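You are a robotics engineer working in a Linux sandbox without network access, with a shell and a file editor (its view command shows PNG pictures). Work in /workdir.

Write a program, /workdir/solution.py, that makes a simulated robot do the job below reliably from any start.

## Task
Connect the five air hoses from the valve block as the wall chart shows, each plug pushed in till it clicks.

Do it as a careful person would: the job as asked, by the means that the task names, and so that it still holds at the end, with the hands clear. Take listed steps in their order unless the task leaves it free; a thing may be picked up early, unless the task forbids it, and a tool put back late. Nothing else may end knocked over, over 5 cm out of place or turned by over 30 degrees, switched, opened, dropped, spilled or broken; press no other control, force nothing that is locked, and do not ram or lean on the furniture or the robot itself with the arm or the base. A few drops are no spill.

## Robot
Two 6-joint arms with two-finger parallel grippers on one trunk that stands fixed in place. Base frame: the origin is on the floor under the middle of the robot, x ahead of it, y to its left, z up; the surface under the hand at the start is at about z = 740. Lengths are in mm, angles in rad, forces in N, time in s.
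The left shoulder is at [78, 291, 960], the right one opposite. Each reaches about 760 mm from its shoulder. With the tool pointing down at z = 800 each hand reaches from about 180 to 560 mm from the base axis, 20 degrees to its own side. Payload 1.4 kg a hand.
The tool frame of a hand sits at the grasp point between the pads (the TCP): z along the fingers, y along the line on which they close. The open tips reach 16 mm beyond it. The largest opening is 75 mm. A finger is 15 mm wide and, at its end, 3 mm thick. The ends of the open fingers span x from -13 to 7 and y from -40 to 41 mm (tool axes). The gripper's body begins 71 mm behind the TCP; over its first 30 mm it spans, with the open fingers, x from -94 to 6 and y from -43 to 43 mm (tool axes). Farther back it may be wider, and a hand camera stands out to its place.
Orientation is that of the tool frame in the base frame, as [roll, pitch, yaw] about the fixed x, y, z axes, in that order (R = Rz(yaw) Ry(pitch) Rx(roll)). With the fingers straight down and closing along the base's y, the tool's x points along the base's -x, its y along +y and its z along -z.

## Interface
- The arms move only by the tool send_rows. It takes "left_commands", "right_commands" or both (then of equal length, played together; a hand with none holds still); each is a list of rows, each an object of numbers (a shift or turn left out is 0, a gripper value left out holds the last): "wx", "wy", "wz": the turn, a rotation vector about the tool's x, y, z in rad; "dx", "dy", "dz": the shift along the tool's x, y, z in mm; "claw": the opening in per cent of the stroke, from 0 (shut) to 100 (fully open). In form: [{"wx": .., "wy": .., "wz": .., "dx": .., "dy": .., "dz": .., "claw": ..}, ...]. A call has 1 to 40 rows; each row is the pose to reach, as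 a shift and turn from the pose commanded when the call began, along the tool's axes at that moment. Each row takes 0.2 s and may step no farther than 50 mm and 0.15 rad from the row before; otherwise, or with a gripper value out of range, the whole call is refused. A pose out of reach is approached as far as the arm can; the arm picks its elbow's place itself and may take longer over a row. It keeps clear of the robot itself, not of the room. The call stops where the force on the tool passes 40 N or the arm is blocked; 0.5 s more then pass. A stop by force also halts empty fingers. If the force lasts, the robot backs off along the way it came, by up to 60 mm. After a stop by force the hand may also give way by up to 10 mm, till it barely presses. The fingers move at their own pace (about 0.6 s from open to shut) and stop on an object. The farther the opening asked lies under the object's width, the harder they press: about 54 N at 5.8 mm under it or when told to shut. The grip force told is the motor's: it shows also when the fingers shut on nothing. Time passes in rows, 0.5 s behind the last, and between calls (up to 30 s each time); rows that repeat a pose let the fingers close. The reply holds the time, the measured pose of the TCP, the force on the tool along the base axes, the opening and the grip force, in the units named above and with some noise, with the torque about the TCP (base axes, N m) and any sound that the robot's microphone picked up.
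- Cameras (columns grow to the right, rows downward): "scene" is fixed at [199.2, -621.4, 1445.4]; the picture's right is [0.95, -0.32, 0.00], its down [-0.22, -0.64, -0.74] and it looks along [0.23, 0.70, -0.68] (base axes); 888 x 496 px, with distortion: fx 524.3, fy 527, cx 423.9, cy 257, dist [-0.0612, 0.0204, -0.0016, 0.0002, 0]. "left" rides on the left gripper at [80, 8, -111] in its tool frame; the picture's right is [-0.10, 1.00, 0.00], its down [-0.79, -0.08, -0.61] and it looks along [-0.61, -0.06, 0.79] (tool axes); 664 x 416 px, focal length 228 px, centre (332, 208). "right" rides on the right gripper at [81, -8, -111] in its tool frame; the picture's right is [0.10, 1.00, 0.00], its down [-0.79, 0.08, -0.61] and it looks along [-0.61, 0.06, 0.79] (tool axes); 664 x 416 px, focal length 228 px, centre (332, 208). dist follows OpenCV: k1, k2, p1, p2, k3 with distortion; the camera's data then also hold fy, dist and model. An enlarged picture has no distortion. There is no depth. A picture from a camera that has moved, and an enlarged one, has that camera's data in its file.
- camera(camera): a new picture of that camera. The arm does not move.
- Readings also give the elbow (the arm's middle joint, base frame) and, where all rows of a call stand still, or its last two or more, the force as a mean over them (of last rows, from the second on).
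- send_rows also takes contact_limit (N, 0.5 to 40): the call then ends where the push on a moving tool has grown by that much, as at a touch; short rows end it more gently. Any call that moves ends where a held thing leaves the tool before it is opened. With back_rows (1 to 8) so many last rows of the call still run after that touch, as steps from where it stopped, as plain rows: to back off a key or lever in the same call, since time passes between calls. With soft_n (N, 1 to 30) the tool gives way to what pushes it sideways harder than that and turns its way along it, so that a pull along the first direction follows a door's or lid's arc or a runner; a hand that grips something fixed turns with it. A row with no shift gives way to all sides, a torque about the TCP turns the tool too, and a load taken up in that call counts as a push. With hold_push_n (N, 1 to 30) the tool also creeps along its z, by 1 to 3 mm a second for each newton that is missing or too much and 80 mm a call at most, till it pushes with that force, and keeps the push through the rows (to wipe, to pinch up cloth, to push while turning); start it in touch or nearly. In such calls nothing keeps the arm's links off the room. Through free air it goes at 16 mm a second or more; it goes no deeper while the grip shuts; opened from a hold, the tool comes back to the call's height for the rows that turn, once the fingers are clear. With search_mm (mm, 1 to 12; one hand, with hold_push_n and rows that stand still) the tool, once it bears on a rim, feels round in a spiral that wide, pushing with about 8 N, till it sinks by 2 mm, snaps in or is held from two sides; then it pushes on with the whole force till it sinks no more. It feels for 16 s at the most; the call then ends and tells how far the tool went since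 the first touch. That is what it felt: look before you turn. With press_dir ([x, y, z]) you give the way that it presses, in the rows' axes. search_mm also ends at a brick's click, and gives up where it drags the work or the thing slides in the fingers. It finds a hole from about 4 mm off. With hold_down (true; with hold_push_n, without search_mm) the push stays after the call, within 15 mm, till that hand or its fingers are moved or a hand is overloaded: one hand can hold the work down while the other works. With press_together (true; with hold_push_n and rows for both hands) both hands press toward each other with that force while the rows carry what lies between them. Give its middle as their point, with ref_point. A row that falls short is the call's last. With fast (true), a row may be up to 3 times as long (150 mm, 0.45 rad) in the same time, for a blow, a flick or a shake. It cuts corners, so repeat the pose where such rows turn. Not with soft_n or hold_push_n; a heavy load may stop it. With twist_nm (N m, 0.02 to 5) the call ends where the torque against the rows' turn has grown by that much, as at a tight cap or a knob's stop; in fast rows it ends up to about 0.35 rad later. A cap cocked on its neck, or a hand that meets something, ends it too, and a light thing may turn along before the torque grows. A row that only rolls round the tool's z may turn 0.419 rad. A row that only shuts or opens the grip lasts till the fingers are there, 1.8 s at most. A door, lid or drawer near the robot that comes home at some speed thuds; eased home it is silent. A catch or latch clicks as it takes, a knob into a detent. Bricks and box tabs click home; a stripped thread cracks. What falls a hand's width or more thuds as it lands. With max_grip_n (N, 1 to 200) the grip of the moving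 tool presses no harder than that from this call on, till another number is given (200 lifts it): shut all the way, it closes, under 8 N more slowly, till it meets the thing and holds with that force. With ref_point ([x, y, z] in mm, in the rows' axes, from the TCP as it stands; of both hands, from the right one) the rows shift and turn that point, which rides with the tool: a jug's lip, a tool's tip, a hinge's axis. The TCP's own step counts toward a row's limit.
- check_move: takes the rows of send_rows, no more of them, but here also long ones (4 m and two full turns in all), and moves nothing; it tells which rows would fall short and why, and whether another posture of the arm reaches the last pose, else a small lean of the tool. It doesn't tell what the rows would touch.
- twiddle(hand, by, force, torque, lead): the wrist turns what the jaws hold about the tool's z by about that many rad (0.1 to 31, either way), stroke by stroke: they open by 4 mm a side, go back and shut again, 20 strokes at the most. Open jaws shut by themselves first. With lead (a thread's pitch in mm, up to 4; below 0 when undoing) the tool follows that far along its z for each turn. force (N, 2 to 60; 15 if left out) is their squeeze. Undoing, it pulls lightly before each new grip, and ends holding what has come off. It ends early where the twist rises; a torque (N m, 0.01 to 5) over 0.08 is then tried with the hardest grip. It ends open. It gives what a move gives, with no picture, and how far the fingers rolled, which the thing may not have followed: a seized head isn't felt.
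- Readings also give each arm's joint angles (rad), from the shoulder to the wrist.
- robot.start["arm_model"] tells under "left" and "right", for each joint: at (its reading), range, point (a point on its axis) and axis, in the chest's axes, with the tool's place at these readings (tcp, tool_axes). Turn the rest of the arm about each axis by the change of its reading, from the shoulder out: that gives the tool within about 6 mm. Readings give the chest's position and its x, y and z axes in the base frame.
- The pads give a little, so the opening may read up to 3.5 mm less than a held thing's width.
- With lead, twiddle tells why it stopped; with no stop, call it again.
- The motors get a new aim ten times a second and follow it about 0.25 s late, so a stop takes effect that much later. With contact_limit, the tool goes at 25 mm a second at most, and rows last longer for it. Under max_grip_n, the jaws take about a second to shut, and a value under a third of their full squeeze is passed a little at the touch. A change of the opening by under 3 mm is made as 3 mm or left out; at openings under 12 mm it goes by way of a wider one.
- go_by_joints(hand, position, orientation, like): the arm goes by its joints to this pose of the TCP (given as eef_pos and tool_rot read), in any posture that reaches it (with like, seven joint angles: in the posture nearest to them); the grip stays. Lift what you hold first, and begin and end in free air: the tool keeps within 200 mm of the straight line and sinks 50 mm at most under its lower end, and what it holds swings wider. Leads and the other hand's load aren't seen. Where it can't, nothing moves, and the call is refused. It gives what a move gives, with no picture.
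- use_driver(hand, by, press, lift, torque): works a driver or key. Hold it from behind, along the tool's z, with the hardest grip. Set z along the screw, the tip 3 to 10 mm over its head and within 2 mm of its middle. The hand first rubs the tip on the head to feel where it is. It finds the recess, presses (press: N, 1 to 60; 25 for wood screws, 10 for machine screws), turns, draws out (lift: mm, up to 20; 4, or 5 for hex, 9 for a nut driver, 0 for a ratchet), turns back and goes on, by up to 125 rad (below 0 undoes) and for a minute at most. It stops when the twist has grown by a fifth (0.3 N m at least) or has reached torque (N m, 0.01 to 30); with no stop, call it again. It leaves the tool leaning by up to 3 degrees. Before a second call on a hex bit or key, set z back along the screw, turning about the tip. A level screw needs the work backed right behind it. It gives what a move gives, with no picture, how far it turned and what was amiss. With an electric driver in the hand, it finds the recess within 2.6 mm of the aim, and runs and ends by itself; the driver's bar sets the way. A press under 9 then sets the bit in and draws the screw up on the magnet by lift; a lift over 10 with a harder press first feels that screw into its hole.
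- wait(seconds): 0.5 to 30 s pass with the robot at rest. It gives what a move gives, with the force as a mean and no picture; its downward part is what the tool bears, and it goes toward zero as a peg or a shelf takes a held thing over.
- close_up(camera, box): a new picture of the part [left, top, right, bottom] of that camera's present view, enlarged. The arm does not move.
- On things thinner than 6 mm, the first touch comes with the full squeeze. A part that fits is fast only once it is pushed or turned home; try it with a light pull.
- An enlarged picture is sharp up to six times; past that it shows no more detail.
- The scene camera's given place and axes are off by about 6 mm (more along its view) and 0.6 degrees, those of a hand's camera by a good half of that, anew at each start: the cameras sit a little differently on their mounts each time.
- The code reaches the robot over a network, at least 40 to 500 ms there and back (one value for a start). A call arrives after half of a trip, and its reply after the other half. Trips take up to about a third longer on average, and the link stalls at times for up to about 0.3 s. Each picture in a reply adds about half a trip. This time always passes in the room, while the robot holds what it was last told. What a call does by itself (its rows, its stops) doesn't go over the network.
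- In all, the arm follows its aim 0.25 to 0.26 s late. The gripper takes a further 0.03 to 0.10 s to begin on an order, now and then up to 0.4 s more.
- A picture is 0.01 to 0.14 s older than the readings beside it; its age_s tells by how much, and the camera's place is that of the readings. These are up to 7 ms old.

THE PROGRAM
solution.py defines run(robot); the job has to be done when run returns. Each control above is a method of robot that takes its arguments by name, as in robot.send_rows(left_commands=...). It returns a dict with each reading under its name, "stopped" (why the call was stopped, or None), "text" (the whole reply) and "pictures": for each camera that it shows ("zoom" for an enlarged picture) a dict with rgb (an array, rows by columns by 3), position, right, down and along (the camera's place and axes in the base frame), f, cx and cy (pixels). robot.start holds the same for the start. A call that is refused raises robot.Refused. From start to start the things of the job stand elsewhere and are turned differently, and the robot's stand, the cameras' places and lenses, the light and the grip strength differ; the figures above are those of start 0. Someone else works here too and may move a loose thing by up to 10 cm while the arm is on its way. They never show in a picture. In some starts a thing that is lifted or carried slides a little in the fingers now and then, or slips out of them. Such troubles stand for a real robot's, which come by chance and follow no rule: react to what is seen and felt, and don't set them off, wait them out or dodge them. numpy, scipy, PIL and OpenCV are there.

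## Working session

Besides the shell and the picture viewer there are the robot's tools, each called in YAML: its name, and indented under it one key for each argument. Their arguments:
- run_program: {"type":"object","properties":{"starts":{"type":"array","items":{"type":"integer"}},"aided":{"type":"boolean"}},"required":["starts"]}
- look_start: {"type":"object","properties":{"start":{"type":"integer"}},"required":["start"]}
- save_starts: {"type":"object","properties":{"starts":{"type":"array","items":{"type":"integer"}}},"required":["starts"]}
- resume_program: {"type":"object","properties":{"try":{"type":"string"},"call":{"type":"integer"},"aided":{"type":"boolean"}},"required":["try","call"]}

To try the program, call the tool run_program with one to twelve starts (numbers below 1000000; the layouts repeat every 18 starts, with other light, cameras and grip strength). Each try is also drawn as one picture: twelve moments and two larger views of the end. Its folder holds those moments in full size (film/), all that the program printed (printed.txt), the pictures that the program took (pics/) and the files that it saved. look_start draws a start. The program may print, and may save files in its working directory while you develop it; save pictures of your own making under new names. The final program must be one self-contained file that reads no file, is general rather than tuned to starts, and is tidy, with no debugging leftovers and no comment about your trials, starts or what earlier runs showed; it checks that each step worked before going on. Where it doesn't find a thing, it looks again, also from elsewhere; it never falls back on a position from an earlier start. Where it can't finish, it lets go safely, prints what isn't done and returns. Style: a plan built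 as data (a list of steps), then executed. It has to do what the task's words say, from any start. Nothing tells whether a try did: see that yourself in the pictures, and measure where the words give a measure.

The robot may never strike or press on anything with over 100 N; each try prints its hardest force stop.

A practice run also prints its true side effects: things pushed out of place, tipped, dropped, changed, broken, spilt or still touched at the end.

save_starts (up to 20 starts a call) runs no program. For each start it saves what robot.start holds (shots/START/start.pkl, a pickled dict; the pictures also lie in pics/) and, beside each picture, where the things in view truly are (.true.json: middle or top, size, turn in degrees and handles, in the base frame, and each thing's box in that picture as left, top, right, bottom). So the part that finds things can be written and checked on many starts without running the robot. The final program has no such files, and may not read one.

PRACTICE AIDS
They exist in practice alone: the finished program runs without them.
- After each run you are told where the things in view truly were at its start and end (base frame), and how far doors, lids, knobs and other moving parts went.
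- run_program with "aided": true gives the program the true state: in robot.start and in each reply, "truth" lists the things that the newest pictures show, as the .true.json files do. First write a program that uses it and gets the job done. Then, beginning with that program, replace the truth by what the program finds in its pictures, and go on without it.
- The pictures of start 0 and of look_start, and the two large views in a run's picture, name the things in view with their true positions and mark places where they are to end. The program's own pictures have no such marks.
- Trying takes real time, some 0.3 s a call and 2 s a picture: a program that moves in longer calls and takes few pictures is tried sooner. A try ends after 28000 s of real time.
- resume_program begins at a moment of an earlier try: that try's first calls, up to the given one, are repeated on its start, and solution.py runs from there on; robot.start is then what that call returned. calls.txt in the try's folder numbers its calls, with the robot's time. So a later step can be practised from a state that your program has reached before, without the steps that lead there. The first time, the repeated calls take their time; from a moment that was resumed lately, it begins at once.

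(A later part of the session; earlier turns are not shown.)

```bash
cd /workdir && cat src/p7_job.py
```

```text
# ---------------------------------------------------------------- the job

# Where a hand looks from when a plug is not seen from the sides, as in FIRST_LOOKS.
TABLE_LOOKS = ((320, 250, 930, 0, -12), (320, 60, 930, 0, -12), (330, 420, 900, 0, -20),
               (330, 150, 900, -40, 10), (330, 330, 900, 40, 10))
# Where a hand looks at a seated plug from: its place beside the socket, and its tilt.
SEAT_LOOKS = (((-35, 0, 100), 5), ((-75, 0, 90), 20), ((-45, 35, 100), 5), ((-45, -35, 100), 5))
SEATED_GAP = 0.65
# A connected hose arches out from the rack as far as ARCH_X; plugs are laid aside beyond OPEN_X.
ARCH_X, OPEN_X = -130.0, -160.0


@dataclass(frozen=True)
class End:
    """One end of a hose with its socket; the other end belongs in the socket named mate."""

    colour: str
    socket: int
    mate: int

    def __str__(self):
        return f"the {self.colour} hose at its {'valve' if self.socket in VALVES else 'port'}"

    def other(self):
        return End(self.colour, self.mate, self.socket)

    def ranked(self, plugs):
        """The hose's loose plugs, first the one that lies on this socket's side."""
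        side = SOCKETS[self.socket, 1] - SOCKETS[self.mate, 1]
        return sorted(plugs, key=lambda plug: -side * plug.middle[1])

    def overhangs(self, place):
        """Whether a place lies so close under the socket that its plug would bar the way."""
        return place[0] > -70 and abs(place[1] - SOCKETS[self.socket, 1]) < 55

    def depth_in_arch(self, place):
        """How far a place lies within the arch that the connected hose will make."""
        right, left = sorted(SOCKETS[[self.socket, self.mate], 1])
        return max(0.0, place[0] - ARCH_X) * (right - 40 < place[1] < left + 40)


@dataclass
class Load:
    """A plug that a hand goes to take, and whether it is wanted out of the arches' way."""

    arm: Arm
    grasp: Grasp
    plug: Plug
    end: End
    aside: bool = False


@dataclass
class Spot:
    """A patch on the table that may be a plug, and the arm that sees it."""

    colour: str
    place: np.ndarray
    score: float
    arm: Arm


def identify(spots, colour, count, found=()):
    """Look closely at the likeliest spots of a colour till so many plugs are known."""
    def is_new(place):
        return all(np.linalg.norm(place - plug.middle) > 30 for plug in found)

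    found = list(found)
    spots = sorted((spot for spot in spots if spot.colour == colour), key=lambda spot: -spot.score)
    for spot in spots[:6]:
        if len(found) < count and is_new(spot.place):
            view, guess = spot.arm.look(spot.place, 6), Plug(colour, spot.place, X)
            plug = fit_plug(view, guess, Leeway(7.0, np.pi)).at_height(PLUG_RADIUS)
            if plug.quality > (0.43 if colour == "white" else 0.35) and is_new(plug.middle):
                found.append(plug)
    return found


class Bench:
    """Both arms, and what is known of the hoses."""

    def __init__(self, robot):
        self.arms = [Arm(robot, hand) for hand in ("left", "right")]
        self.seated, self.tried, self.checked = {}, set(), set()
        self.spots, self.clutter, self.crossings = [], {}, set()
        self.load, self.tugged = None, []

    def note(self, end, seated):
        """Note whether an end is in its socket; the hands keep off it and the hose behind it."""
        self.seated.pop(end.socket, None)
        if seated:
            self.seated[end.socket] = end.colour
        corners = np.array([(-70, -PLUG_RADIUS, -PLUG_RADIUS), (0, PLUG_RADIUS, PLUG_RADIUS)])
        for arm in self.arms:
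            arm.boxes = np.array([*ROOM_BOXES, *(SOCKETS[i] + corners for i in self.seated)])

    def park(self, but=None):
        for arm in sorted(self.arms, key=lambda arm: arm.reading[2, 3]):
            if arm is not but:
                arm.park()

    def nearer_first(self, point):
        return sorted(self.arms, key=lambda arm: arm.side * (arm.base()[1, 3] - point[1]))

    def pushers(self, socket):
        """The arms that can push a plug into the socket."""
        plug = home_in(SOCKETS[socket])
        held = plug.moved(inverse(PUSHING_GRASPS[0].pose(plug)))
        return [arm for arm in self.nearer_first(plug.middle)
                if pushing_roll(arm, held, SOCKETS[socket], 0.085) is not None]

    def persist(self, action, attempts):
        """Try an action till it works; after each setback the hands let go and withdraw."""
        troubles = Setback, self.arms[0].robot.Refused
        for attempt in range(attempts):
            try:
                return action(attempt)
            except troubles as trouble:
                reason = str(trouble)
            for tidy_up in (self.put_down, self.park):
                with contextlib.suppress(*troubles):
                    tidy_up()
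        raise Setback(reason)

    # Finding loose plugs.

    def survey(self, arm, sharp=False):
        """Note the hoses that an arm sees on the table; gives the spots where plugs may be."""
        views = [arm.look((x, arm.side * y, 0), 2.6)
                 for x in (-250, -80) for y in (260, 70)] if sharp else [arm.look()]
        plan, eye = table_plan(views), views[0].eye
        shares = table_shares(*plan)
        if sharp:
            self.crossings |= crossings(shares)
        for colour, share in shares.items():
            self.clutter.setdefault(colour, []).append(TABLE[share > 0.3])
        seated = [home_in(SOCKETS[socket]).middle - eye for socket in self.seated]
        return [Spot(colour, place, score - 1e-4 * np.linalg.norm(place - eye), arm)
                for colour, spots in sleeve_spots(*plan).items() for score, place in spots
                if all(np.linalg.norm(np.cross(way, unit(place - eye))) > 13 for way in seated)]

    def survey_from_sides(self, sharp=False):
        self.park()
        self.clutter = {}
        if sharp:
            self.crossings = set()
        self.spots = [spot for arm in self.arms for spot in self.survey(arm, sharp)]

    def gaps(self, places):
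        """How far each of these places of a plug lies from the hoses of other colours."""
        others = [points for colour, seen in self.clutter.items() if colour != places[0].colour
                  for points in seen]
        return cKDTree(np.vstack(others)).query([place.hull() for place in places])[0].min(axis=1)

    def loose_plugs(self, colour):
        """The hose's loose plugs; looks from other places for those that the survey misses."""
        count = 2 - list(self.seated.values()).count(colour)
        found = identify(self.spots, colour, count)
        arms = self.nearer_first(-found[0].middle) if found else self.arms
        for index, (look, arm) in enumerate(itertools.product(TABLE_LOOKS, arms)):
            if len(found) == count or (found and index >= 4):
                break
            with contextlib.suppress(Setback):
                arm.travel(arm.own_pose(*look))
                found = identify(self.survey(arm), colour, count, found)
            arm.park()
        return found

    # Moving loose plugs.

    def resting_pose(self, load):
        """Where to lay a plug down: near, in the open, and handy for the arm that plugs it in. One
        that is laid aside is also drawn on a little, which straightens its hose."""
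        plug, end = load.plug, load.end
        places = [Plug(plug.colour, np.array([x, y, PLUG_RADIUS]), turn(yaw * Z) @ X)
                  for x in np.arange(-250, OPEN_X if load.aside else -80, 20)
                  for y in range(-340, 341, 20) for yaw in np.radians(np.arange(-120, 121, 30))]
        if end.mate in self.seated:
            anchor = SOCKETS[end.mate] - 70 * X
            places = [place for place in places
                      if np.linalg.norm(place.at(-30.0) - anchor) < HOSE_LENGTH - 90]
        wanted = plug.middle + 30 * load.aside * plug.direction
        costs = [np.linalg.norm(place.middle - wanted) + 12 * max(0.0, 26 - gap)
                 + 150 * np.linalg.norm(place.direction - plug.direction)
                 for place, gap in zip(places, self.gaps(places))]
        upright, pushers = replace(load.grasp, roll=0.0, skew=0.0), self.pushers(end.socket)
        for index in np.argsort(costs):
            if upright.room(load.arm, places[index]) > 15 and any(
                    all(replace(PUSHING_GRASPS[0], skew=skew).room(pusher, places[index]) > 15
                        for skew in (-15, 15)) for pusher in pushers):
                return upright.pose(places[index])
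        return load.grasp.pose(plug)

    def take_up(self, load):
        self.load = load
        self.checked.clear()
        return pick(load.arm, load.plug, load.grasp)

    def put_down(self):
        """Lay down the plug that a hand holds, if any, and lift that hand clear. If its hose does
        not let it get to a better place, it goes back to where it was taken."""
        if self.load is None:
            return
        load, self.load = self.load, None
        taken = load.grasp.pose(load.plug)
        held = load.plug.moved(inverse(taken))
        try:
            if 3 < load.arm.opening < 14.5:
                lower(load.arm, self.resting_pose(load), held)
        except Setback:
            lower(load.arm, shifted(taken, 8 * Z), held)
        finally:
            let_go(load.arm)

    def move(self, plug, end, variant, aside=False):
        """Lay a plug where it is easy to take; tells whether a hand could get at it."""
        arms = self.nearer_first(plug.middle)
        way = choose(ways_to_take(plug, arms, MOVING_GRASPS, (8.0, 4.0, 2.0)), variant)
        if way:
            self.take_up(Load(*way, plug, end, aside))
            self.put_down()
        return bool(way)

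    def lay_aside(self, others, in_the_way, variant):
        """Move those plugs of the other hoses into the open that are found to be in the way."""
        self.survey_from_sides()
        loose = {other.colour: other for other in others if other.socket not in self.seated}
        for other in reversed(loose.values()):
            for _ in range(2):
                plugs = sorted(in_the_way(other.colour), key=lambda plug: -plug.middle[0])
                if not any(self.move(plug, other, variant, aside=True) for plug in plugs):
                    break
                self.survey_from_sides()

    def draw_out(self, end, stuck):
        """Pull a hose into the open, so that a plug that is hidden or out of reach follows it. The
        hose is taken near that plug, away from other hoses, and each time at a new place."""
        self.survey_from_sides(sharp=True)
        seen = stretches(end.colour, np.vstack(self.clutter[end.colour]))
        if not seen:
            raise Setback(f"the {end.colour} hose is not to be seen")
        middles, anchor = np.array([stretch.middle for stretch in seen]), SOCKETS[end.mate]
        costs = (np.linalg.norm(middles - stuck[0].at(-80.0), axis=1) if stuck
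                 else -np.linalg.norm(middles - anchor, axis=1))
        costs += 8 * np.maximum(0.0, 12 - self.gaps(seen))
        for place in self.tugged:
            costs += 4 * np.maximum(0.0, 50 - np.linalg.norm(middles - place, axis=1))
        for index in np.argsort(costs):
            arms = self.nearer_first(middles[index])
            for arm, grasp in ways_to_take(seen[index], arms, HOSE_GRASPS, (6.0,)):
                self.tugged.append(middles[index])
                self.checked.clear()
                target = np.array([-220.0, (anchor[1] + middles[index, 1]) / 2, PLUG_RADIUS])
                return tug(arm, seen[index], grasp, target)
        raise Setback(f"no part of the {end.colour} hose is in reach")

    # Plugs and sockets.

    def plug_in(self, plug, end, variant):
        """Take the plug and push it home; tells whether it lay so that this could be done. A hose
        that runs under a connected one is first drawn out in front, so as not to wind round it."""
        arms, socket = self.pushers(end.socket), SOCKETS[end.socket]
        way = choose(ways_to_take(plug, arms, PUSHING_GRASPS, (8.0, 4.0)), variant)
        if not way:
            return False
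        arm, held = way[0], self.take_up(Load(*way, plug, end))
        roll = pushing_roll(arm, held, socket)
        if roll is None or not firmly_held(held):
            raise Setback(f"the {end.colour} plug cannot be pushed as it lies in the fingers")
        if any((colour, end.colour) in self.crossings for colour in self.seated.values()):
            with contextlib.suppress(Setback):
                arm.bring(held, arm.within_reach(frame((-200, socket[1], 110), attitude(0, 10))))
        self.tried.add(end.socket)
        insert(arm, held, socket, roll)
        self.load = None
        try:
            let_go(arm)
        finally:
            self.note(end, True)
        return True

    def gap_at(self, end):
        """How far the plug in a socket stands out from its seat; infinite if there is none."""
        socket, seen = SOCKETS[end.socket], False
        arm = self.nearer_first(socket)[0]
        self.park(but=arm)
        for shift, tilt in SEAT_LOOKS:
            arm.travel(arm.within_reach(frame(socket + shift, attitude(0, tilt))), STROKE)
            gap = stand_off(arm.look(socket - 12 * X, 6), socket, end.colour)
            if gap is not None and gap < np.inf:
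                return gap
            seen |= gap is None
        return 0.0 if seen else np.inf

    def reseat(self, end, gap, variant):
        plug = home_in(SOCKETS[end.socket] - gap * X, end.colour)
        self.note(end, False)
        try:
            ways = ways_to_take(plug, self.pushers(end.socket), SEATING_GRASPS, (1.0,))
            way = choose(ways, variant)
            if not way:
                raise Setback(f"the {end.colour} plug stands out of its socket, out of reach")
            arm, grasp = way
            self.park(but=arm)
            self.checked.clear()
            press_home(arm, plug, grasp, gap)
        finally:
            self.note(end, True)

    # The three kinds of step. Later attempts take the plugs in other ways.

    def make_room(self, end, others, attempt):
        """Lay aside the plugs of hoses that lie on this one, or lie where it will arch. A hose
        that runs under it stays, as it would get wound round it."""
        def in_the_way(colour):
            if (end.colour, colour) in self.crossings:
                return []
            if (colour, end.colour) in self.crossings:
                return [plug for plug in self.loose_plugs(colour) if plug.middle[0] > OPEN_X + 15]
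            return [plug for plug in self.loose_plugs(colour) if end.depth_in_arch(plug.middle)]

        self.survey_from_sides(sharp=True)
        self.lay_aside(others, in_the_way, attempt)

    def connect(self, end, others, attempt):
        """Find a loose plug of the hose and push it into the socket."""
        def in_the_way(colour):
            return identify((spot for spot in self.spots if end.overhangs(spot.place)), colour, 1)

        if end.socket in self.tried and self.gap_at(end) < np.inf:
            return self.note(end, True)
        self.tried.discard(end.socket)
        self.lay_aside(others if attempt < 3 else [], in_the_way, attempt)
        for moves in range(3):
            plugs = end.ranked(self.loose_plugs(end.colour))
            for plug in plugs:
                if (moves or attempt % 3 < 2) and self.plug_in(plug, end, attempt // 2):
                    return None
                if self.move(plug, end, attempt):
                    break
            else:
                self.draw_out(end, plugs)
                raise Setback(f"no loose {end.colour} plug is in sight and reach")
            self.survey_from_sides()
        raise Setback(f"the {end.colour} plug does not stay where it can be taken")

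    def check(self, end, _, attempt):
        """See that a plug is still right home, and push it in again if it stands out."""
        gap = self.gap_at(end)
        self.note(end, gap < np.inf)
        if SEATED_GAP < gap < np.inf:
            self.reseat(end, gap, attempt)
            gap = self.gap_at(end)
        if gap > SEATED_GAP:
            raise Setback(f"the {end.colour} plug is not home in its socket")
        self.checked.add(end.socket)


@dataclass(frozen=True)
class Step:
    """One item of the plan: what is done for which end of a hose, and how often it is tried."""

    action: object
    end: End
    attempts: int

    def is_due(self, bench):
        if self.action is Bench.check:
            return self.end.socket in bench.seated.keys() - bench.checked
        return self.end.socket not in bench.seated


def get_ready(bench):
    """Calibrate both arms and read the chart; gives each hose's end at its port."""
    for arm in bench.arms:
        bench.persist(lambda _: bench.park(), 3)
        bench.persist(lambda _, arm=arm: calibrate_arm(arm), 3)
    bench.persist(lambda _: bench.park(), 3)
    reader = bench.nearer_first(CHART_ROWS[2])[0]
    chart = bench.persist(lambda attempt: study_chart(reader, 25.0 * reader.side * attempt), 4)
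    return [End(colour, port, valve) for colour, valve, port in chart]


def best_order(hoses, plugs, crossed):
    """The order in which the hoses hinder each other least. A hose should come after those that
    lie on it, unless they can be laid aside, and before those that will arch over it."""
    def nearness(hose):
        return np.mean([plug.middle[0] for plug in plugs[hose.colour]] or [0.0])

    def hindrance(earlier, later):
        covered = (later.colour, earlier.colour) in crossed
        near_rack = all(plug.middle[0] > OPEN_X for plug in plugs[earlier.colour])
        return (covered * (1 if near_rack else 3)
                + sum(earlier.depth_in_arch(plug.middle) for plug in plugs[later.colour]) / 30
                + max(0.0, nearness(later) - nearness(earlier)) / 200)

    return min(itertools.permutations(hoses),
               key=lambda order: sum(itertools.starmap(hindrance, itertools.combinations(order, 2))))


def make_plan(bench, hoses):
    """The list of steps. Of a hose's ends the port's comes first, unless that drags the other end
    along. A hose that is twisted round the one in hand is first made fast at its own port."""
    def drag(end):
        return max([HOSE_LENGTH, *(np.linalg.norm(plug.middle - SOCKETS[end.socket])
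                                   for plug in end.ranked(plugs[end.colour])[1:])])

    def twisted(*pair):
        return set(itertools.permutations(hose.colour for hose in pair)) <= bench.crossings

    bench.survey_from_sides(sharp=True)
    bench.survey_from_sides()
    plugs = {colour: bench.loose_plugs(colour) for colour in COLOURS}
    plan = []
    for hose in best_order(hoses, plugs, bench.crossings):
        ends = [other for other in hoses if twisted(hose, other)]
        ends += sorted((hose, hose.other()), key=drag)
        plan += [Step(Bench.make_room, hose.other(), 3)]
        plan += [Step(Bench.connect, end, 6) for end in ends]
    ends = sorted({step.end for step in plan}, key=lambda end: end.socket)
    return [*dict.fromkeys(plan), *(Step(Bench.check, end, 2) for end in ends)]


def execute(bench, plan):
    """Work through the plan, coming back to what failed; gives the ends left undone, and why."""
    ends = list(dict.fromkeys(step.end for step in plan))
    reasons = dict.fromkeys(ends, "it could not be checked")
    for step in plan * 4:
        if step.is_due(bench):
            others = [end for end in ends if end.colour != step.end.colour]
            try:
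                bench.persist(functools.partial(step.action, bench, step.end, others), step.attempts)
            except Setback as setback:
                reasons[step.end] = str(setback)
    return {end: reason for end, reason in reasons.items() if end.socket not in bench.checked}


def run(robot):
    bench = Bench(robot)
    try:
        hoses = get_ready(bench)
        plan = bench.persist(lambda _: make_plan(bench, hoses), 3)
        undone = execute(bench, plan)
    except Setback as setback:
        undone = {"all five hoses": str(setback)}
    with contextlib.suppress(Setback):
        bench.persist(lambda _: bench.park(), 3)
    for what, reason in undone.items():
        print(f"Not done: {what} ({reason}).")
    if not undone:
        print("All five hoses are connected as the chart shows.")
```

```bash
cd /workdir && cat src/p4_plugs.py src/p5_setup.py; cat dev.py hooks.py harness.py | head -150; cat sm3.sh lg.sh
```

```text
# ---------------------------------------------------------------- seeing the plugs

@dataclass
class Plug:
    """A plug's pose: the middle of its coloured sleeve, and the way its nose points. A plug that
    was seen also has the quality of that match and the way from it to the camera."""

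    colour: str
    middle: np.ndarray
    direction: np.ndarray
    quality: float = 0.0
    sight: np.ndarray = None

    def at(self, station):
        return self.middle + np.multiply.outer(station - SLEEVE_MIDDLE, self.direction)

    def moved(self, pose):
        return Plug(self.colour, carry(pose, self.middle), pose[:3, :3] @ self.direction)

    def at_height(self, height):
        """The level plug at this height that would have shown in the same place."""
        middle = self.middle + (height - self.middle[2]) / self.sight[2] * self.sight
        return replace(self, middle=middle, direction=unit(self.direction * (1, 1, 0)))

    def hull(self):
        return self.at(np.linspace(0, PLUG_LENGTH, 6))

    @property
    def yaw(self):
        return np.degrees(np.arctan2(self.direction[1], self.direction[0]))


def home_in(socket, colour=""):
    return Plug(colour, socket - (SHOULDER_END - SLEEVE_MIDDLE) * X, X)


DARK, TINTED, PLAIN, SEAM = range(4)


def plug_outline():
    """Edge points as rows of station, radius, angle from the eye's side, the way out across the
    edge (along the axis, or 0 for sideways), and what lies inside it."""
    def sides(first, last, radius, count, kind):
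        return [(station, radius, side * 1.52, 0, kind)
                for side in (-1, 1) for station in np.linspace(first, last, count)]

    def arc(station, radius, count, kind, way=1):
        return [(station, radius, angle, way, kind) for angle in np.linspace(-1.15, 1.15, count)]

    return np.array(sides(1.0, 5.0, COLLAR_RADIUS, 5, DARK)
                    + arc(0.6, COLLAR_RADIUS - 0.1, 12, DARK, -1)
                    + arc(COLLAR_END, COLLAR_RADIUS, 16, SEAM)
                    + sides(7.4, SLEEVE_END - 1, PLUG_RADIUS, 9, TINTED)
                    + arc(SLEEVE_END - 0.3, PLUG_RADIUS, 16, TINTED)
                    + sides(SLEEVE_END + 1, SHOULDER_END - 1, PLUG_RADIUS, 2, PLAIN)
                    + arc(SHOULDER_END - 0.6, PLUG_RADIUS - 0.05, 10, PLAIN)
                    + sides(PLUG_LENGTH - 5, PLUG_LENGTH - 1, NOSE_RADIUS, 3, PLAIN)
                    + arc(PLUG_LENGTH - 0.7, NOSE_RADIUS - 0.1, 6, PLAIN)).T


OUTLINE = plug_outline()
TABLE_PITCH = 1.5
TABLE = grid(np.array([-150.0, -18.0, PLUG_RADIUS]), Y, X, 412.5, 156, TABLE_PITCH)


def outline_points(eye, middles, directions):
    """For many poses of a plug, its edge points and the way out across each edge."""
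    station, radius, angle, way, _ = OUTLINE[:, None, :, None]
    middles, directions = middles[:, None], directions[:, None]
    sideways = unit(np.cross(directions, eye - middles))
    from_behind = (directions * (eye - middles)).sum(axis=-1, keepdims=True) < 0
    facing = np.cross(sideways, directions) * np.where(from_behind & (way < 0), -1, 1)
    outward = np.cos(angle) * facing + np.sin(angle) * sideways
    points = middles + (station - SLEEVE_MIDDLE) * directions + radius * outward
    forward = np.cross(np.cos(angle) * sideways - np.sin(angle) * facing, points - eye)
    return points, np.where(way == 0, outward, way * unit(forward))


def tint(rgb, colour):
    """How strongly each pixel leans to the colour, in steps of a just clear difference."""
    if colour == "white":
        return np.log(rgb.min(axis=-1) + 10) / 0.15
    angle = np.radians(HUES[colour] - np.array([0, 120, 240], np.float32))
    return np.arcsinh(rgb @ np.cos(angle) / 40) * 2.5


def edge_fit(view, colour, blur):
    """A function that tells, for many poses, how far the picture bears out each edge point."""
    light = np.log(view.rgb + 10)
    plain = 1 - sum(colour_shares(view.rgb).values())
    signed = blurred(np.dstack([-light.max(axis=-1) / 0.3, tint(view.rgb, colour), plain]), blur)
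    detail = (blurred(light, blur) - blurred(light, 3 * blur)) / 0.1
    kind = OUTLINE[4].astype(int)
    if colour == "white":
        kind[(kind == TINTED) & (OUTLINE[3] > 0)] = PLAIN
    on_nose = OUTLINE[0] > SHOULDER_END

    def responses(poses):
        middles, directions = poses[:, :3], poses[:, 3:]
        points, across = outline_points(view.eye, middles, directions)
        across = across * ((points - view.eye) @ view.camera[:3, 2:3]) * 1.3 * blur / view.focal
        inner, outer = view.sample(points - across, signed), view.sample(points + across, signed)
        change = view.sample(points - across, detail) - view.sample(points + across, detail)
        step = inner - outer
        strength = np.choose(kind, [step[..., 0], step[..., 1], np.linalg.norm(change, axis=-1),
                                    step[..., 0] - step[..., 1]])
        strength = strength / (1 + np.abs(strength)) * np.where(kind == PLAIN, inner[..., 2], 1)
        shoulders = (middles + (SHOULDER_END - SLEEVE_MIDDLE) * directions - view.eye)[:, None]
        rays = points[:, on_nose] - view.eye
        shares = (shoulders @ directions[..., None]) / (rays @ directions[..., None] + 1e-9)
        passing = np.linalg.norm(shares * rays - shoulders, axis=-1)
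        strength[:, on_nose] *= (passing > PLUG_RADIUS) | (shares[..., 0] > 1)
        return strength

    return responses


@dataclass(frozen=True)
class Leeway:
    """How far a plug may be from a guess, in mm and rad: how widely it is sought in the guess's
    plane, and by how much it is likely to rise or tip out of that plane, to lie nearer or farther
    than guessed, and to have turned."""

    reach: float
    swing: float
    rise: float = 2.0
    tip: float = 0.05
    depth: float = 50.0
    turn: float = np.inf


def fit_plug(view, guess, leeway, normal=Z, half_gap=np.inf):
    """The pose of a plug that suits the picture best, near the plane through the guess that has
    this normal. Edges that lie over half_gap beside its axis count as hidden."""
    def swung(middles, direction, angles, pivot):
        turned = np.cos(angles) * direction + np.sin(angles) * np.cross(normal, direction)
        return np.hstack([middles + (SLEEVE_MIDDLE - pivot) * (turned - direction), unit(turned)])

    def evolve(poses, stages):
        for softness, responses in stages:
            for _ in range(5):
                shifts, directions = poses[:, :3] - guess.middle, poses[:, 3:]
                strays = np.c_[shifts @ normal / leeway.rise, directions @ normal / leeway.tip,
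                               shifts @ sight / leeway.depth, directions @ aside / leeway.turn]
                scores = responses(poses)[:, in_view].mean(axis=1)
                scores -= 0.012 * np.log1p(strays ** 2).sum(axis=1)
                best = poses[np.argsort(-scores)[:20]]
                first, second, third = best[random.integers(20, size=(3, 200))]
                jitter = random.normal(0, softness, (200, 6)) * np.repeat([1.0, 0.07], 3)
                jitter[:, :3] += random.normal(0, 4 * softness, (200, 1)) * sight
                poses = first + random.uniform(0, 0.8, (200, 1)) * (second - third + jitter)
                poses = np.vstack([best, np.hstack([poses[:, :3], unit(poses[:, 3:])])])
            angles = np.linspace(-0.3, 0.3, 61)[:, None]
            poses = np.vstack([poses, swung(best[0, :3], best[0, 3:], angles, COLLAR_END)])
        plug = Plug(guess.colour, best[0, :3], best[0, 3:], sight=unit(view.eye - best[0, :3]))
        plug.quality = scores.max() * looks_like_plug(view, plug)
        return plug

    random = np.random.default_rng(0)
    sight, aside = unit(guess.middle - view.eye), np.cross(normal, guess.direction)
    in_view = np.abs(OUTLINE[1] * np.sin(OUTLINE[2])) < half_gap
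    count = 1500 if leeway.swing < 1 else 4000
    shifts = random.normal(0, leeway.reach / 2, (count, 2)) @ [guess.direction, aside]
    angles = random.uniform(-leeway.swing, leeway.swing, (count, 1))
    seeds = swung(guess.middle + shifts, guess.direction, angles, SLEEVE_MIDDLE)
    pixels_per_mm = view.focal / ((guess.middle - view.eye) @ view.camera[:3, 2])
    stages = [(softness, edge_fit(view, guess.colour, max(softness * pixels_per_mm, 0.9)))
              for softness in (1.3, 0.7, 0.35, 0.2)]
    return max(evolve(seeds, stages), evolve(seeds, stages[2:]), key=lambda plug: plug.quality)


def looks_like_plug(view, plug):
    """Whether a sleeve of the right colour and a dark collar lie where the pose has them."""
    sideways = unit(np.cross(plug.direction, view.eye - plug.middle))
    outward = unit(np.cross(sideways, plug.direction) + np.outer((-1, 0, 1), sideways))[:, None]
    sleeve = view.sample(plug.at(np.arange(COLLAR_END, SLEEVE_END)) + PLUG_RADIUS * outward)
    collar = view.sample(plug.at(np.arange(1.0, COLLAR_END - 1)) + COLLAR_RADIUS * outward)
    shares = {colour: share.mean() for colour, share in colour_shares(sleeve).items()}
    if plug.colour in shares:
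        return shares[plug.colour] > max(0.1, 0.4 * sum(shares.values()))
    contrast = np.percentile(sleeve.max(axis=-1), 75) / (np.median(collar.max(axis=-1)) + 1)
    return sum(shares.values()) < 0.35 and contrast > 1.6


def table_plan(views):
    """A plan of the table from pictures taken at one place, and which of its points they show."""
    rgb, shown = np.zeros(TABLE.shape, np.float32), np.zeros(TABLE.shape[:2], bool)
    for view in views:
        covered = view.shows(TABLE) & (unit(TABLE - view.eye)[..., 2] < -0.45)
        rgb[covered] = view.sample(TABLE)[covered]
        shown |= covered
    rgb[~shown] = np.median(rgb[shown]) if shown.any() else 0
    return rgb, shown


def table_shares(rgb, shown):
    """Each colour's share in the points of the table."""
    grey = rgb.min(axis=-1)
    table = cv2.medianBlur(grey.astype(np.uint8), 31).astype(np.float32) + 1
    white = np.clip((grey / table - 1.08) / 0.15, 0, 1) * (chroma(rgb) < 0.25 * grey)
    return {**colour_shares(rgb), "white": white * shown}


def white_sleeve_scores(rgb):
    """How much each place is like a sleeve that is brighter than its flanks, with a dark collar."""
    def beside(image, offset):
        shift = np.c_[np.eye(2), np.array([offset.real, offset.imag]) / -TABLE_PITCH]
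        return cv2.warpAffine(image, shift, image.shape[::-1], borderMode=cv2.BORDER_REPLICATE)

    def score(way):
        streak = np.mean([beside(whiteness, way * along) for along in (-5, 0, 5)], axis=0)
        sleeve = np.minimum(beside(streak, 3j * way), beside(streak, -3j * way))
        flanks = np.maximum(beside(streak, 10.5j * way), beside(streak, -10.5j * way))
        collar = np.min([beside(light, way * along) for along in (-11, -14, -17)], axis=0)
        return np.minimum(sleeve - flanks, 0.1 + (sleeve - collar) / 2)

    whiteness, light = (blurred(np.log(grey + 10), 0.8) for grey in (rgb.min(-1), rgb.max(-1)))
    return np.max([score(way) for way in np.exp(2j * np.pi * np.arange(16) / 16)], axis=0)


def sleeve_spots(rgb, shown):
    """For each colour, (score, place) of the patches that may be a plug's sleeve."""
    scores = {colour: blurred(share, 2.3) - 1.5 * blurred(share, 9.0)
              for colour, share in colour_shares(rgb).items()}
    scores["white"] = 1.8 * white_sleeve_scores(rgb) * shown
    return {colour: [(score, TABLE[round(row), round(column)])
                     for score, column, row in peaks(scores[colour], 0.3, 13)]
            for colour in COLOURS}


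def long_patches(share, length):
    """A colour's share in those of its patches that are at least so long."""
    _, labels, boxes, _ = cv2.connectedComponentsWithStats(np.uint8(share > 0.5))
    return share * (labels > 0) * (TABLE_PITCH * np.hypot(*boxes[:, 2:4].T) > length)[labels]


def crossings(shares):
    """Pairs of an upper and a lower hose: the upper one fills a gap in the lower one. Short white
    patches do not count, as any plug's metal nose makes one."""
    hoses = {colour: long_patches(share, 36.0) for colour, share in shares.items()}
    pairs = set()
    for lower, share in shares.items():
        cells = np.argwhere(hoses[lower] if lower == "white" else long_patches(share, 14.0))
        links = minimum_spanning_tree(TABLE_PITCH * cdist(cells, cells)).tocoo()
        for first, last, length in zip(cells[links.row], cells[links.col], links.data):
            if 3 < length < 50:
                gap = tuple(np.linspace(first, last, int(length) + 2).round().astype(int).T)
                pairs |= {(upper, lower) for upper, hose in hoses.items()
                          if upper != lower and hose[gap].sum() > 2.9}
    return pairs


def stretches(colour, points):
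    """The short straight stretches of a hose, each posed like a plug, from its points."""
    found = []
    for point in points[::8]:
        near = points[np.linalg.norm(points - point, axis=1) < 14]
        spreads, axes = np.linalg.eigh((near - near.mean(axis=0)).T @ (near - near.mean(axis=0)))
        if spreads[2] > max(8 * spreads[1], 40 * len(near)):
            found.append(Plug(colour, near.mean(axis=0), axes[:, 2]))
    return found


def find_hole(view, socket, plug, fingers=()):
    """Where the socket's middle shows on the rack's face, seen past a plug and the fingers."""
    pitch, half, reach = 0.125, 11.0, 7.0
    points = grid(socket, Y, Z, half, half, pitch)
    usable = np.ones_like(view.free)
    rounds = np.array([(0, np.cos(angle), np.sin(angle)) for angle in np.arange(0, 6.28, 0.3)])
    hiding = [np.vstack([plug.at(station) + (radius + 0.5) * rounds for station in (0.0, end)])
              for end, radius in ((SHOULDER_END, PLUG_RADIUS), (PLUG_LENGTH, NOSE_RADIUS))]
    for part in (*hiding, *fingers):
        cv2.fillConvexPoly(usable, cv2.convexHull(view.project(part).astype(np.int32)), 0)
    mask = (view.sample(points, usable) > 0.99).astype(np.float32)
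    rings = ring_shape(grid(0, Y, Z, half + reach, half + reach, pitch)).astype(np.float32)
    face = blueness(view.sample(points))
    scores = cv2.matchTemplate(rings, face, cv2.TM_CCOEFF_NORMED, mask=mask)
    found = peaks(np.nan_to_num(scores, posinf=0, neginf=0), 0.6, 9)
    if mask.mean() < 0.1 or not found:
        return None
    _, column, row = found[0]
    return socket + (reach - column * pitch) * Y + (reach - row * pitch) * Z


def stand_off(view, socket, colour):
    """How far a socket's plug stands out from its seat: infinite if there is no plug to be seen,
    None if the socket's ring is hidden."""
    plug = fit_plug(view, home_in(socket - 3 * X, colour), Leeway(10.0, 0.2))
    if plug.quality < 0.35:
        return np.inf
    hole = find_hole(view, socket, plug)
    if hole is None:
        return None
    sight = plug.at(SHOULDER_END) - view.eye
    return -view.eye[0] - sight[0] * (hole[2] - view.eye[2]) / sight[2]


# ---------------------------------------------------------------- getting to know the place

# Poses are (x, y, z, yaw, tilt, roll) of the left hand in the base frame. FIRST_LOOKS are where
# the rack is sought; in CALIBRATION_LOOKS x counts from the rack's face.
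FIRST_LOOKS = ((330, 60, 930, 0, 40), (330, -10, 940, 0, 44), (340, 140, 950, -10, 42),
               (390, 40, 910, 0, 40), (290, 60, 960, -10, 36))
CALIBRATION_LOOKS = ((-140, 130, 890, 0, 42), (-90, 210, 840, 0, 35), (-45, 270, 800, 0, 30),
                     (-110, 340, 820, -25, 30), (-160, 260, 830, -55, 25),
                     (-170, 180, 800, -80, 30), (-130, 40, 860, -40, 15), (-45, -10, 800, 0, 30),
                     (-150, 90, 830, 25, 30), (-170, 170, 810, 55, 28), (-140, 200, 830, 75, 15),
                     (-200, 300, 900, 10, 5))


def locate_rack(arm):
    for look in FIRST_LOOKS:
        arm.travel(arm.own_pose(*look), opening=0.0)
        view = arm.look()
        row = find_socket_row(view)
        if row is not None:
            arm.sightings = [(view.joints, *row)]
            arm.calibrate()
            if np.median(np.linalg.norm(arm.misses(arm.errors), axis=1)) < 3:
                return
            arm.sightings, arm.errors = [], arm.USUAL.copy()
    raise Setback("the rack's sockets are not to be seen")


def measure_fingers(arm):
    """See where the fingertips lie in the hand's own camera."""
    found = []
    for x, y in ((300, 200), (350, 150), (320, 90), (380, 250), (280, 280), (360, 40)):
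        arm.travel(arm.own_pose(x, y, 860, 0, -20), opening=STROKE)
        arm.grip(STROKE)
        tips = HEEL + np.outer((-1, 1), Y) * (arm.opening / 2 + 1.5)
        bearings = find_fingertips(arm.look(carry(arm.tool, HEEL), 3.6), carry(arm.tool, tips))
        if bearings is None:
            continue
        if any(np.abs(bearings - other).max() < 0.002 for other in found):
            arm.fingertips = [(tips, bearings)] * 3
            return
        found.append(bearings)
    raise Setback(f"the {arm.hand} fingertips are not to be seen")


def calibrate_arm(arm):
    """Learn the arm's errors from how the rack and the chart look from many poses."""
    locate_rack(arm)
    for x, *rest in CALIBRATION_LOOKS:
        face = carry(inverse(arm.base()), SOCKETS[4])[0]
        pose = arm.own_pose(face + x, *rest)
        if arm.room_at(pose, 0.0, 0.03) < 15:
            continue
        arm.travel(pose)
        view = arm.look()
        landmarks = find_landmarks(view)
        if landmarks is not None:
            arm.sightings.append((view.joints, *landmarks))
            arm.calibrate()
    measure_fingers(arm)
    arm.calibrate()
    misses = np.linalg.norm(arm.misses(arm.errors), axis=1)
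    if len(arm.sightings) < 6 or np.percentile(misses, 75) > 7:
        raise Setback(f"the {arm.hand} camera's views of the rack do not agree")


def study_chart(arm, y):
    """Read the labels over the sockets and then the chart, from in front of the valve block."""
    arm.travel(frame((-135, y, 190), attitude(0, 42)), opening=0.0)
    label_views = [arm.look(socket + LABEL_RISE * Z, 6) for socket in SOCKETS]
    arm.travel(frame((-80, y, 315), attitude(0, 65)))
    columns = CHART_VALVE_Y, BAR_LEFT, CHART_PORT_Y
    return read_chart([arm.look(CHART_ROWS[2] + y * Y, 2.2) for y in columns], label_views)
import re, sys, pickle, builtins, glob, types, time, os
import numpy as np, cv2
np.set_printoptions(precision=2,suppress=True,linewidth=220)
def source(): return ''.join(open(f).read() for f in sorted(glob.glob('/workdir/src/p*.py')))
def load(src=None):
    m=types.ModuleType('sol'); sys.modules['sol']=m; src=src or source()
    import linecache; linecache.cache['sol.py']=(len(src),None,src.splitlines(True),'sol.py')
    exec(compile(src,'sol.py','exec'),m.__dict__)
    def gs(v):
        d=dict(v.__dict__); d['rgb']=cv2.imencode('.png',d['rgb'].astype(np.uint8),[cv2.IMWRITE_PNG_COMPRESSION,1])[1]; d['free']=cv2.imencode('.png',d['free'].astype(np.uint8))[1]; return d
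    def ss(v,d):
        v.__dict__.update(d); v.rgb=cv2.imdecode(d['rgb'],1).astype(np.float32); v.free=cv2.imdecode(d['free'],0).astype(np.float32)
    m.View.__getstate__=gs; m.View.__setstate__=ss
    return m
class Rec:
    def __init__(s,robot):
        s.r=robot; s.start=robot.start; s.Refused=robot.Refused; s.n=0; s.truth={}; s.t=0
        s.f=open('log.txt','w'); os.makedirs('rec',exist_ok=True); s.k=0; s.note(robot.start)
    def note(s,r):
        s.t=r.get('t',s.t)
        if r.get('truth'): s.truth=r['truth']
    def log(s,*a): builtins.print(f'[{s.n} {s.t:.0f}]',*a,file=s.f,flush=True)
    def dump(s,name,obj):
        s.k+=1; pickle.dump(obj,open(f'rec/{s.k:04d}_{s.n}_{name}.pkl','wb')); return s.k
    def __getattr__(s,name):
        def f(**kw):
            r=getattr(s.r,name)(**kw); s.n+=1; s.note(r)
            ex=[l for l in r['text'].splitlines() if not re.match(r'(t|(left|right)_(eef_pos|tool_rot|wrist_force|mean force|wrist_torque|width|grasp_force|joint angles|elbow)|(left|right) joints allow.*|chest \w+|stops so far):',l)] if name not in('camera','close_up') else []
            if ex: s.log('   reply',name,ex,'' if not r.get('stopped') else 'STOPPED')
            return r
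        return f
def save(n,im): cv2.imwrite(n,np.ascontiguousarray(np.clip(im,0,255).astype(np.uint8)[...,::-1]) if im.ndim==3 else np.clip(im,0,255).astype(np.uint8))
def mont(n,ims,cols,scale=1):
    ims=[cv2.resize(np.asarray(i,np.float32),None,fx=scale,fy=scale,interpolation=cv2.INTER_AREA if scale<1 else cv2.INTER_LINEAR) for i in ims]; ims=[np.dstack([i]*3) if i.ndim==2 else i for i in ims]
    h=max(i.shape[0] for i in ims)+2; w=max(i.shape[1] for i in ims)+2; out=np.zeros((h*-(-len(ims)//cols),w*cols,3))
    for k,i in enumerate(ims): out[k//cols*h:k//cols*h+i.shape[0],k%cols*w:k%cols*w+i.shape[1]]=i
    save(n,out)
def recs(run,name='*'): return [pickle.load(open(f,'rb')) for f in sorted(glob.glob(f'/workdir/runs/{run}/rec/*_{name}.pkl'))]
def drawplug(v,p,size=300,mm=32):
    import sol as S
    pts,ac=S.outline_points(v.eye,p.middle[None],p.direction[None]); c=v.project(p.at(22.)); k=size/2/(mm*v.focal/((p.middle-v.eye)@v.camera[:3,2]))
    M=np.array([[k,0,size/2-k*c[0]],[0,k,size/2-k*c[1]]]); im=np.clip(cv2.warpAffine(v.rgb,M,(size,size),flags=cv2.INTER_CUBIC),0,255).astype(np.uint8)
    for u in (v.project(pts[0])-c)*k+size/2: cv2.circle(im,(int(u[0]*16),int(u[1]*16)),8,(255,0,255),-1,cv2.LINE_AA,4)
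    cv2.putText(im,f'{p.quality:.2f}',(2,14),0,.5,(0,255,255)); return im
def mkarm(st):
    import sol
    a=sol.Arm.__new__(sol.Arm); a.__dict__.update(st); return a
from dev import *
import traceback
def hook(S,R,name,post=None,cls=None,dump=True,pre=None):
    o=S if cls is None else getattr(S,cls)
    if not hasattr(o,name): return
    f=getattr(o,name)
    def g(*a,**k):
        if pre: pre(*a,**k)
        try: r=f(*a,**k)
        except (S.Setback,R.Refused) as e:
            R.log('  !',name,type(e).__name__,e, R.dump(name,(a,k,None)) if dump else ''); raise
        i=R.dump(name,(a,k,r)) if dump else None
        if post:
            try: post(i,r,*a,**k)
            except Exception as e: R.log('hookerr',name,repr(e))
        return r
    setattr(o,name,g)
def armstate(a): return {k:v for k,v in a.__dict__.items() if k not in('robot','reply')}
def standard(S,R):
    def near(a,col):
        c=S.carry(S.inverse(a.base()),a.tool[:3,3]); return [(t['centre'],t['tilt']) for t in R.truth if t['name']==col+' hose plug' and np.linalg.norm(t['centre']-c)<90]
    for n in('find_socket_row','find_fingertips','read_chart'): hook(S,R,n,lambda i,r,*a,n=n:R.log(n,i,r if n=='read_chart' or r is None else len(r[0])))
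    hook(S,R,'send_batch',lambda i,r,a,b,*_:R.log('   ',a.hand[0],len(b),a.tool[:3,3],'lead',(a.lead()*1000).round(),'w',a.opening,'F',a.reply[a.hand+'_wrist_force']),'Arm',False)
    hook(S,R,'settle',lambda i,r,a,p,*_,**k:R.log('  settle',a.tool[:3,3]-p[:3,3],np.degrees(S.turn_of(a.tool[:3,:3]@p[:3,:3].T))),'Arm',False)
    hook(S,R,'jump',lambda i,r,a,*_:R.log('  jump',a.hand,(a.lead()*1000).round()),'Arm',False)
    hook(S,R,'fit_plug',lambda i,r,v,g,*a:R.log('  fit',i,r.colour,r.middle,r.direction,'q %.2f'%r.quality,'off',r.middle-g.middle))
    hook(S,R,'find_hole',lambda i,r,v,s,p,*t:R.log('  hole',r if r is None else r-s,'tip',p.at(44.6)-s),dump=False)
    hook(S,R,'aim_error',lambda i,r,a,h,s:R.log('  miss',r[2],near(a,h.colour)),dump=False)
    hook(S,R,'push',lambda i,r,a,h,ro,F:R.log('  push',F,'depth %.1f'%r,a.reply.get('heard')),dump=False)
    f=S.table_plan; S.table_plan=lambda v,*a:(R.log('  table',R.dump('table',v[0]) if len(v)==1 else R.dump('tiles',v)),f(v,*a))[1]
    def hd(p):
        up=S.unit(np.cross(p.direction,S.Y)); e=S.HEEL-p.at(0.); return 'heel s %.1f depth %.1f y %.1f tilt %.1f skew %.1f'%(e@p.direction,-e@up,p.middle[1],np.degrees(np.arctan2(p.direction[2],-p.direction[0])),np.degrees(p.direction[1]))
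    hook(S,R,'see_held',lambda i,r,a,*_:R.log('  held',hd(r[0]),'w',a.opening),dump=False)
    def cal(i,r,a):
        m=np.linalg.norm(a.misses(a.errors),axis=1); R.log('CAL',a.hand,len(a.sightings),np.percentile(m,[50,90,100]),m[-2:],a.errors[12:15],a.errors[18:21],a.errors[24:]); R.dump('arm',armstate(a))
    hook(S,R,'calibrate_arm',cal,dump=False)
    cr=lambda b:sorted(u[0]+'>'+l[0] for u,l in b.crossings)
    hook(S,R,'make_plan',lambda i,r,*a:R.log('PLAN',*[s.end.colour[0]+str(s.end.socket) for s in r if s.action is S.Bench.connect],*cr(a[0])),dump=False)
    hook(S,R,'connect',lambda i,r,b,s,*a:R.log('DONE',s.colour,s.socket),'Bench',False,lambda b,s,p,k:R.log('STEP',s.colour,s.socket,'attempt',k))
    hook(S,R,'make_room',lambda i,r,b,s,*a:R.log('ROOM made',s.colour,*cr(b)),'Bench',False)
    hook(S,R,'check',None,'Bench',False)
    hook(S,R,'take_up',None,'Bench',False,lambda b,l:R.log('TAKE',l.arm.hand,l.plug.colour,l.plug.middle[:2].round(),'yaw %.0f'%l.plug.yaw,tuple(l.grasp.__dict__.values()),'aside'*l.aside))
    hook(S,R,'resting_pose',lambda i,r,*a:R.log('REST',r[:3,3].round(),'yaw %.0f'%np.degrees(np.arctan2(-r[0,1],r[1,1]))),'Bench',False)
    hook(S,R,'stand_off',lambda i,r,v,s,c:R.log('  gap',i,c,s[1],r))
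    hook(S,R,'gap_at',lambda i,r,b,e:R.log('GAP',e.colour,e.socket,'%.2f'%r),'Bench',False)
    hook(S,R,'reseat',None,'Bench',False,lambda b,e,g,v:R.log('RESEAT',e.colour,e.socket))
    for n in('seek','close_on','enter','click_home'): hook(S,R,n,None,None,False)
    hook(S,R,'haul',None,'Arm',False)
    hook(S,R,'tug',None,None,False,lambda a,p,g,t:R.log('TUG',a.hand,p.colour,p.middle.round(),'yaw %.0f'%p.yaw,tuple(g.__dict__.values()),t))
    for n in('put_down','park'): hook(S,R,n,None,'Bench',False)
def main(robot):
    S=load(); R=Rec(robot); standard(S,R); open('src.py','w').write(source())
    try: S.run(R)
    except Exception as e: R.log('EXC',traceback.format_exc()); print('EXC',repr(e))
    R.log('END cpu %.0f'%time.process_time())
import sys; sys.path.insert(0,'/workdir')
from hooks import main
def run(robot): main(robot)
#!/bin/bash
# only eventful lines
for d in "$@"; do ./sm2.sh $d | sed -E 's/[0-9]+ ROOM [a-z]+[a-z> ]*; //' | grep -E "^==|PLAN|REST|!|GAP|reply|TUG|EXC" | sed -E 's/ ;/;/g; s/; [0-9]+ END.*//' | cut -c1-${C:-700}; done
#!/bin/bash
awk -F'[][ ]' -v a=$2 -v b=$3 '/^\[/ && $2>=a && $2<=b' runs/$1/log.txt | sed 's/  */ /g' | cut -c1-${W:-150}
```

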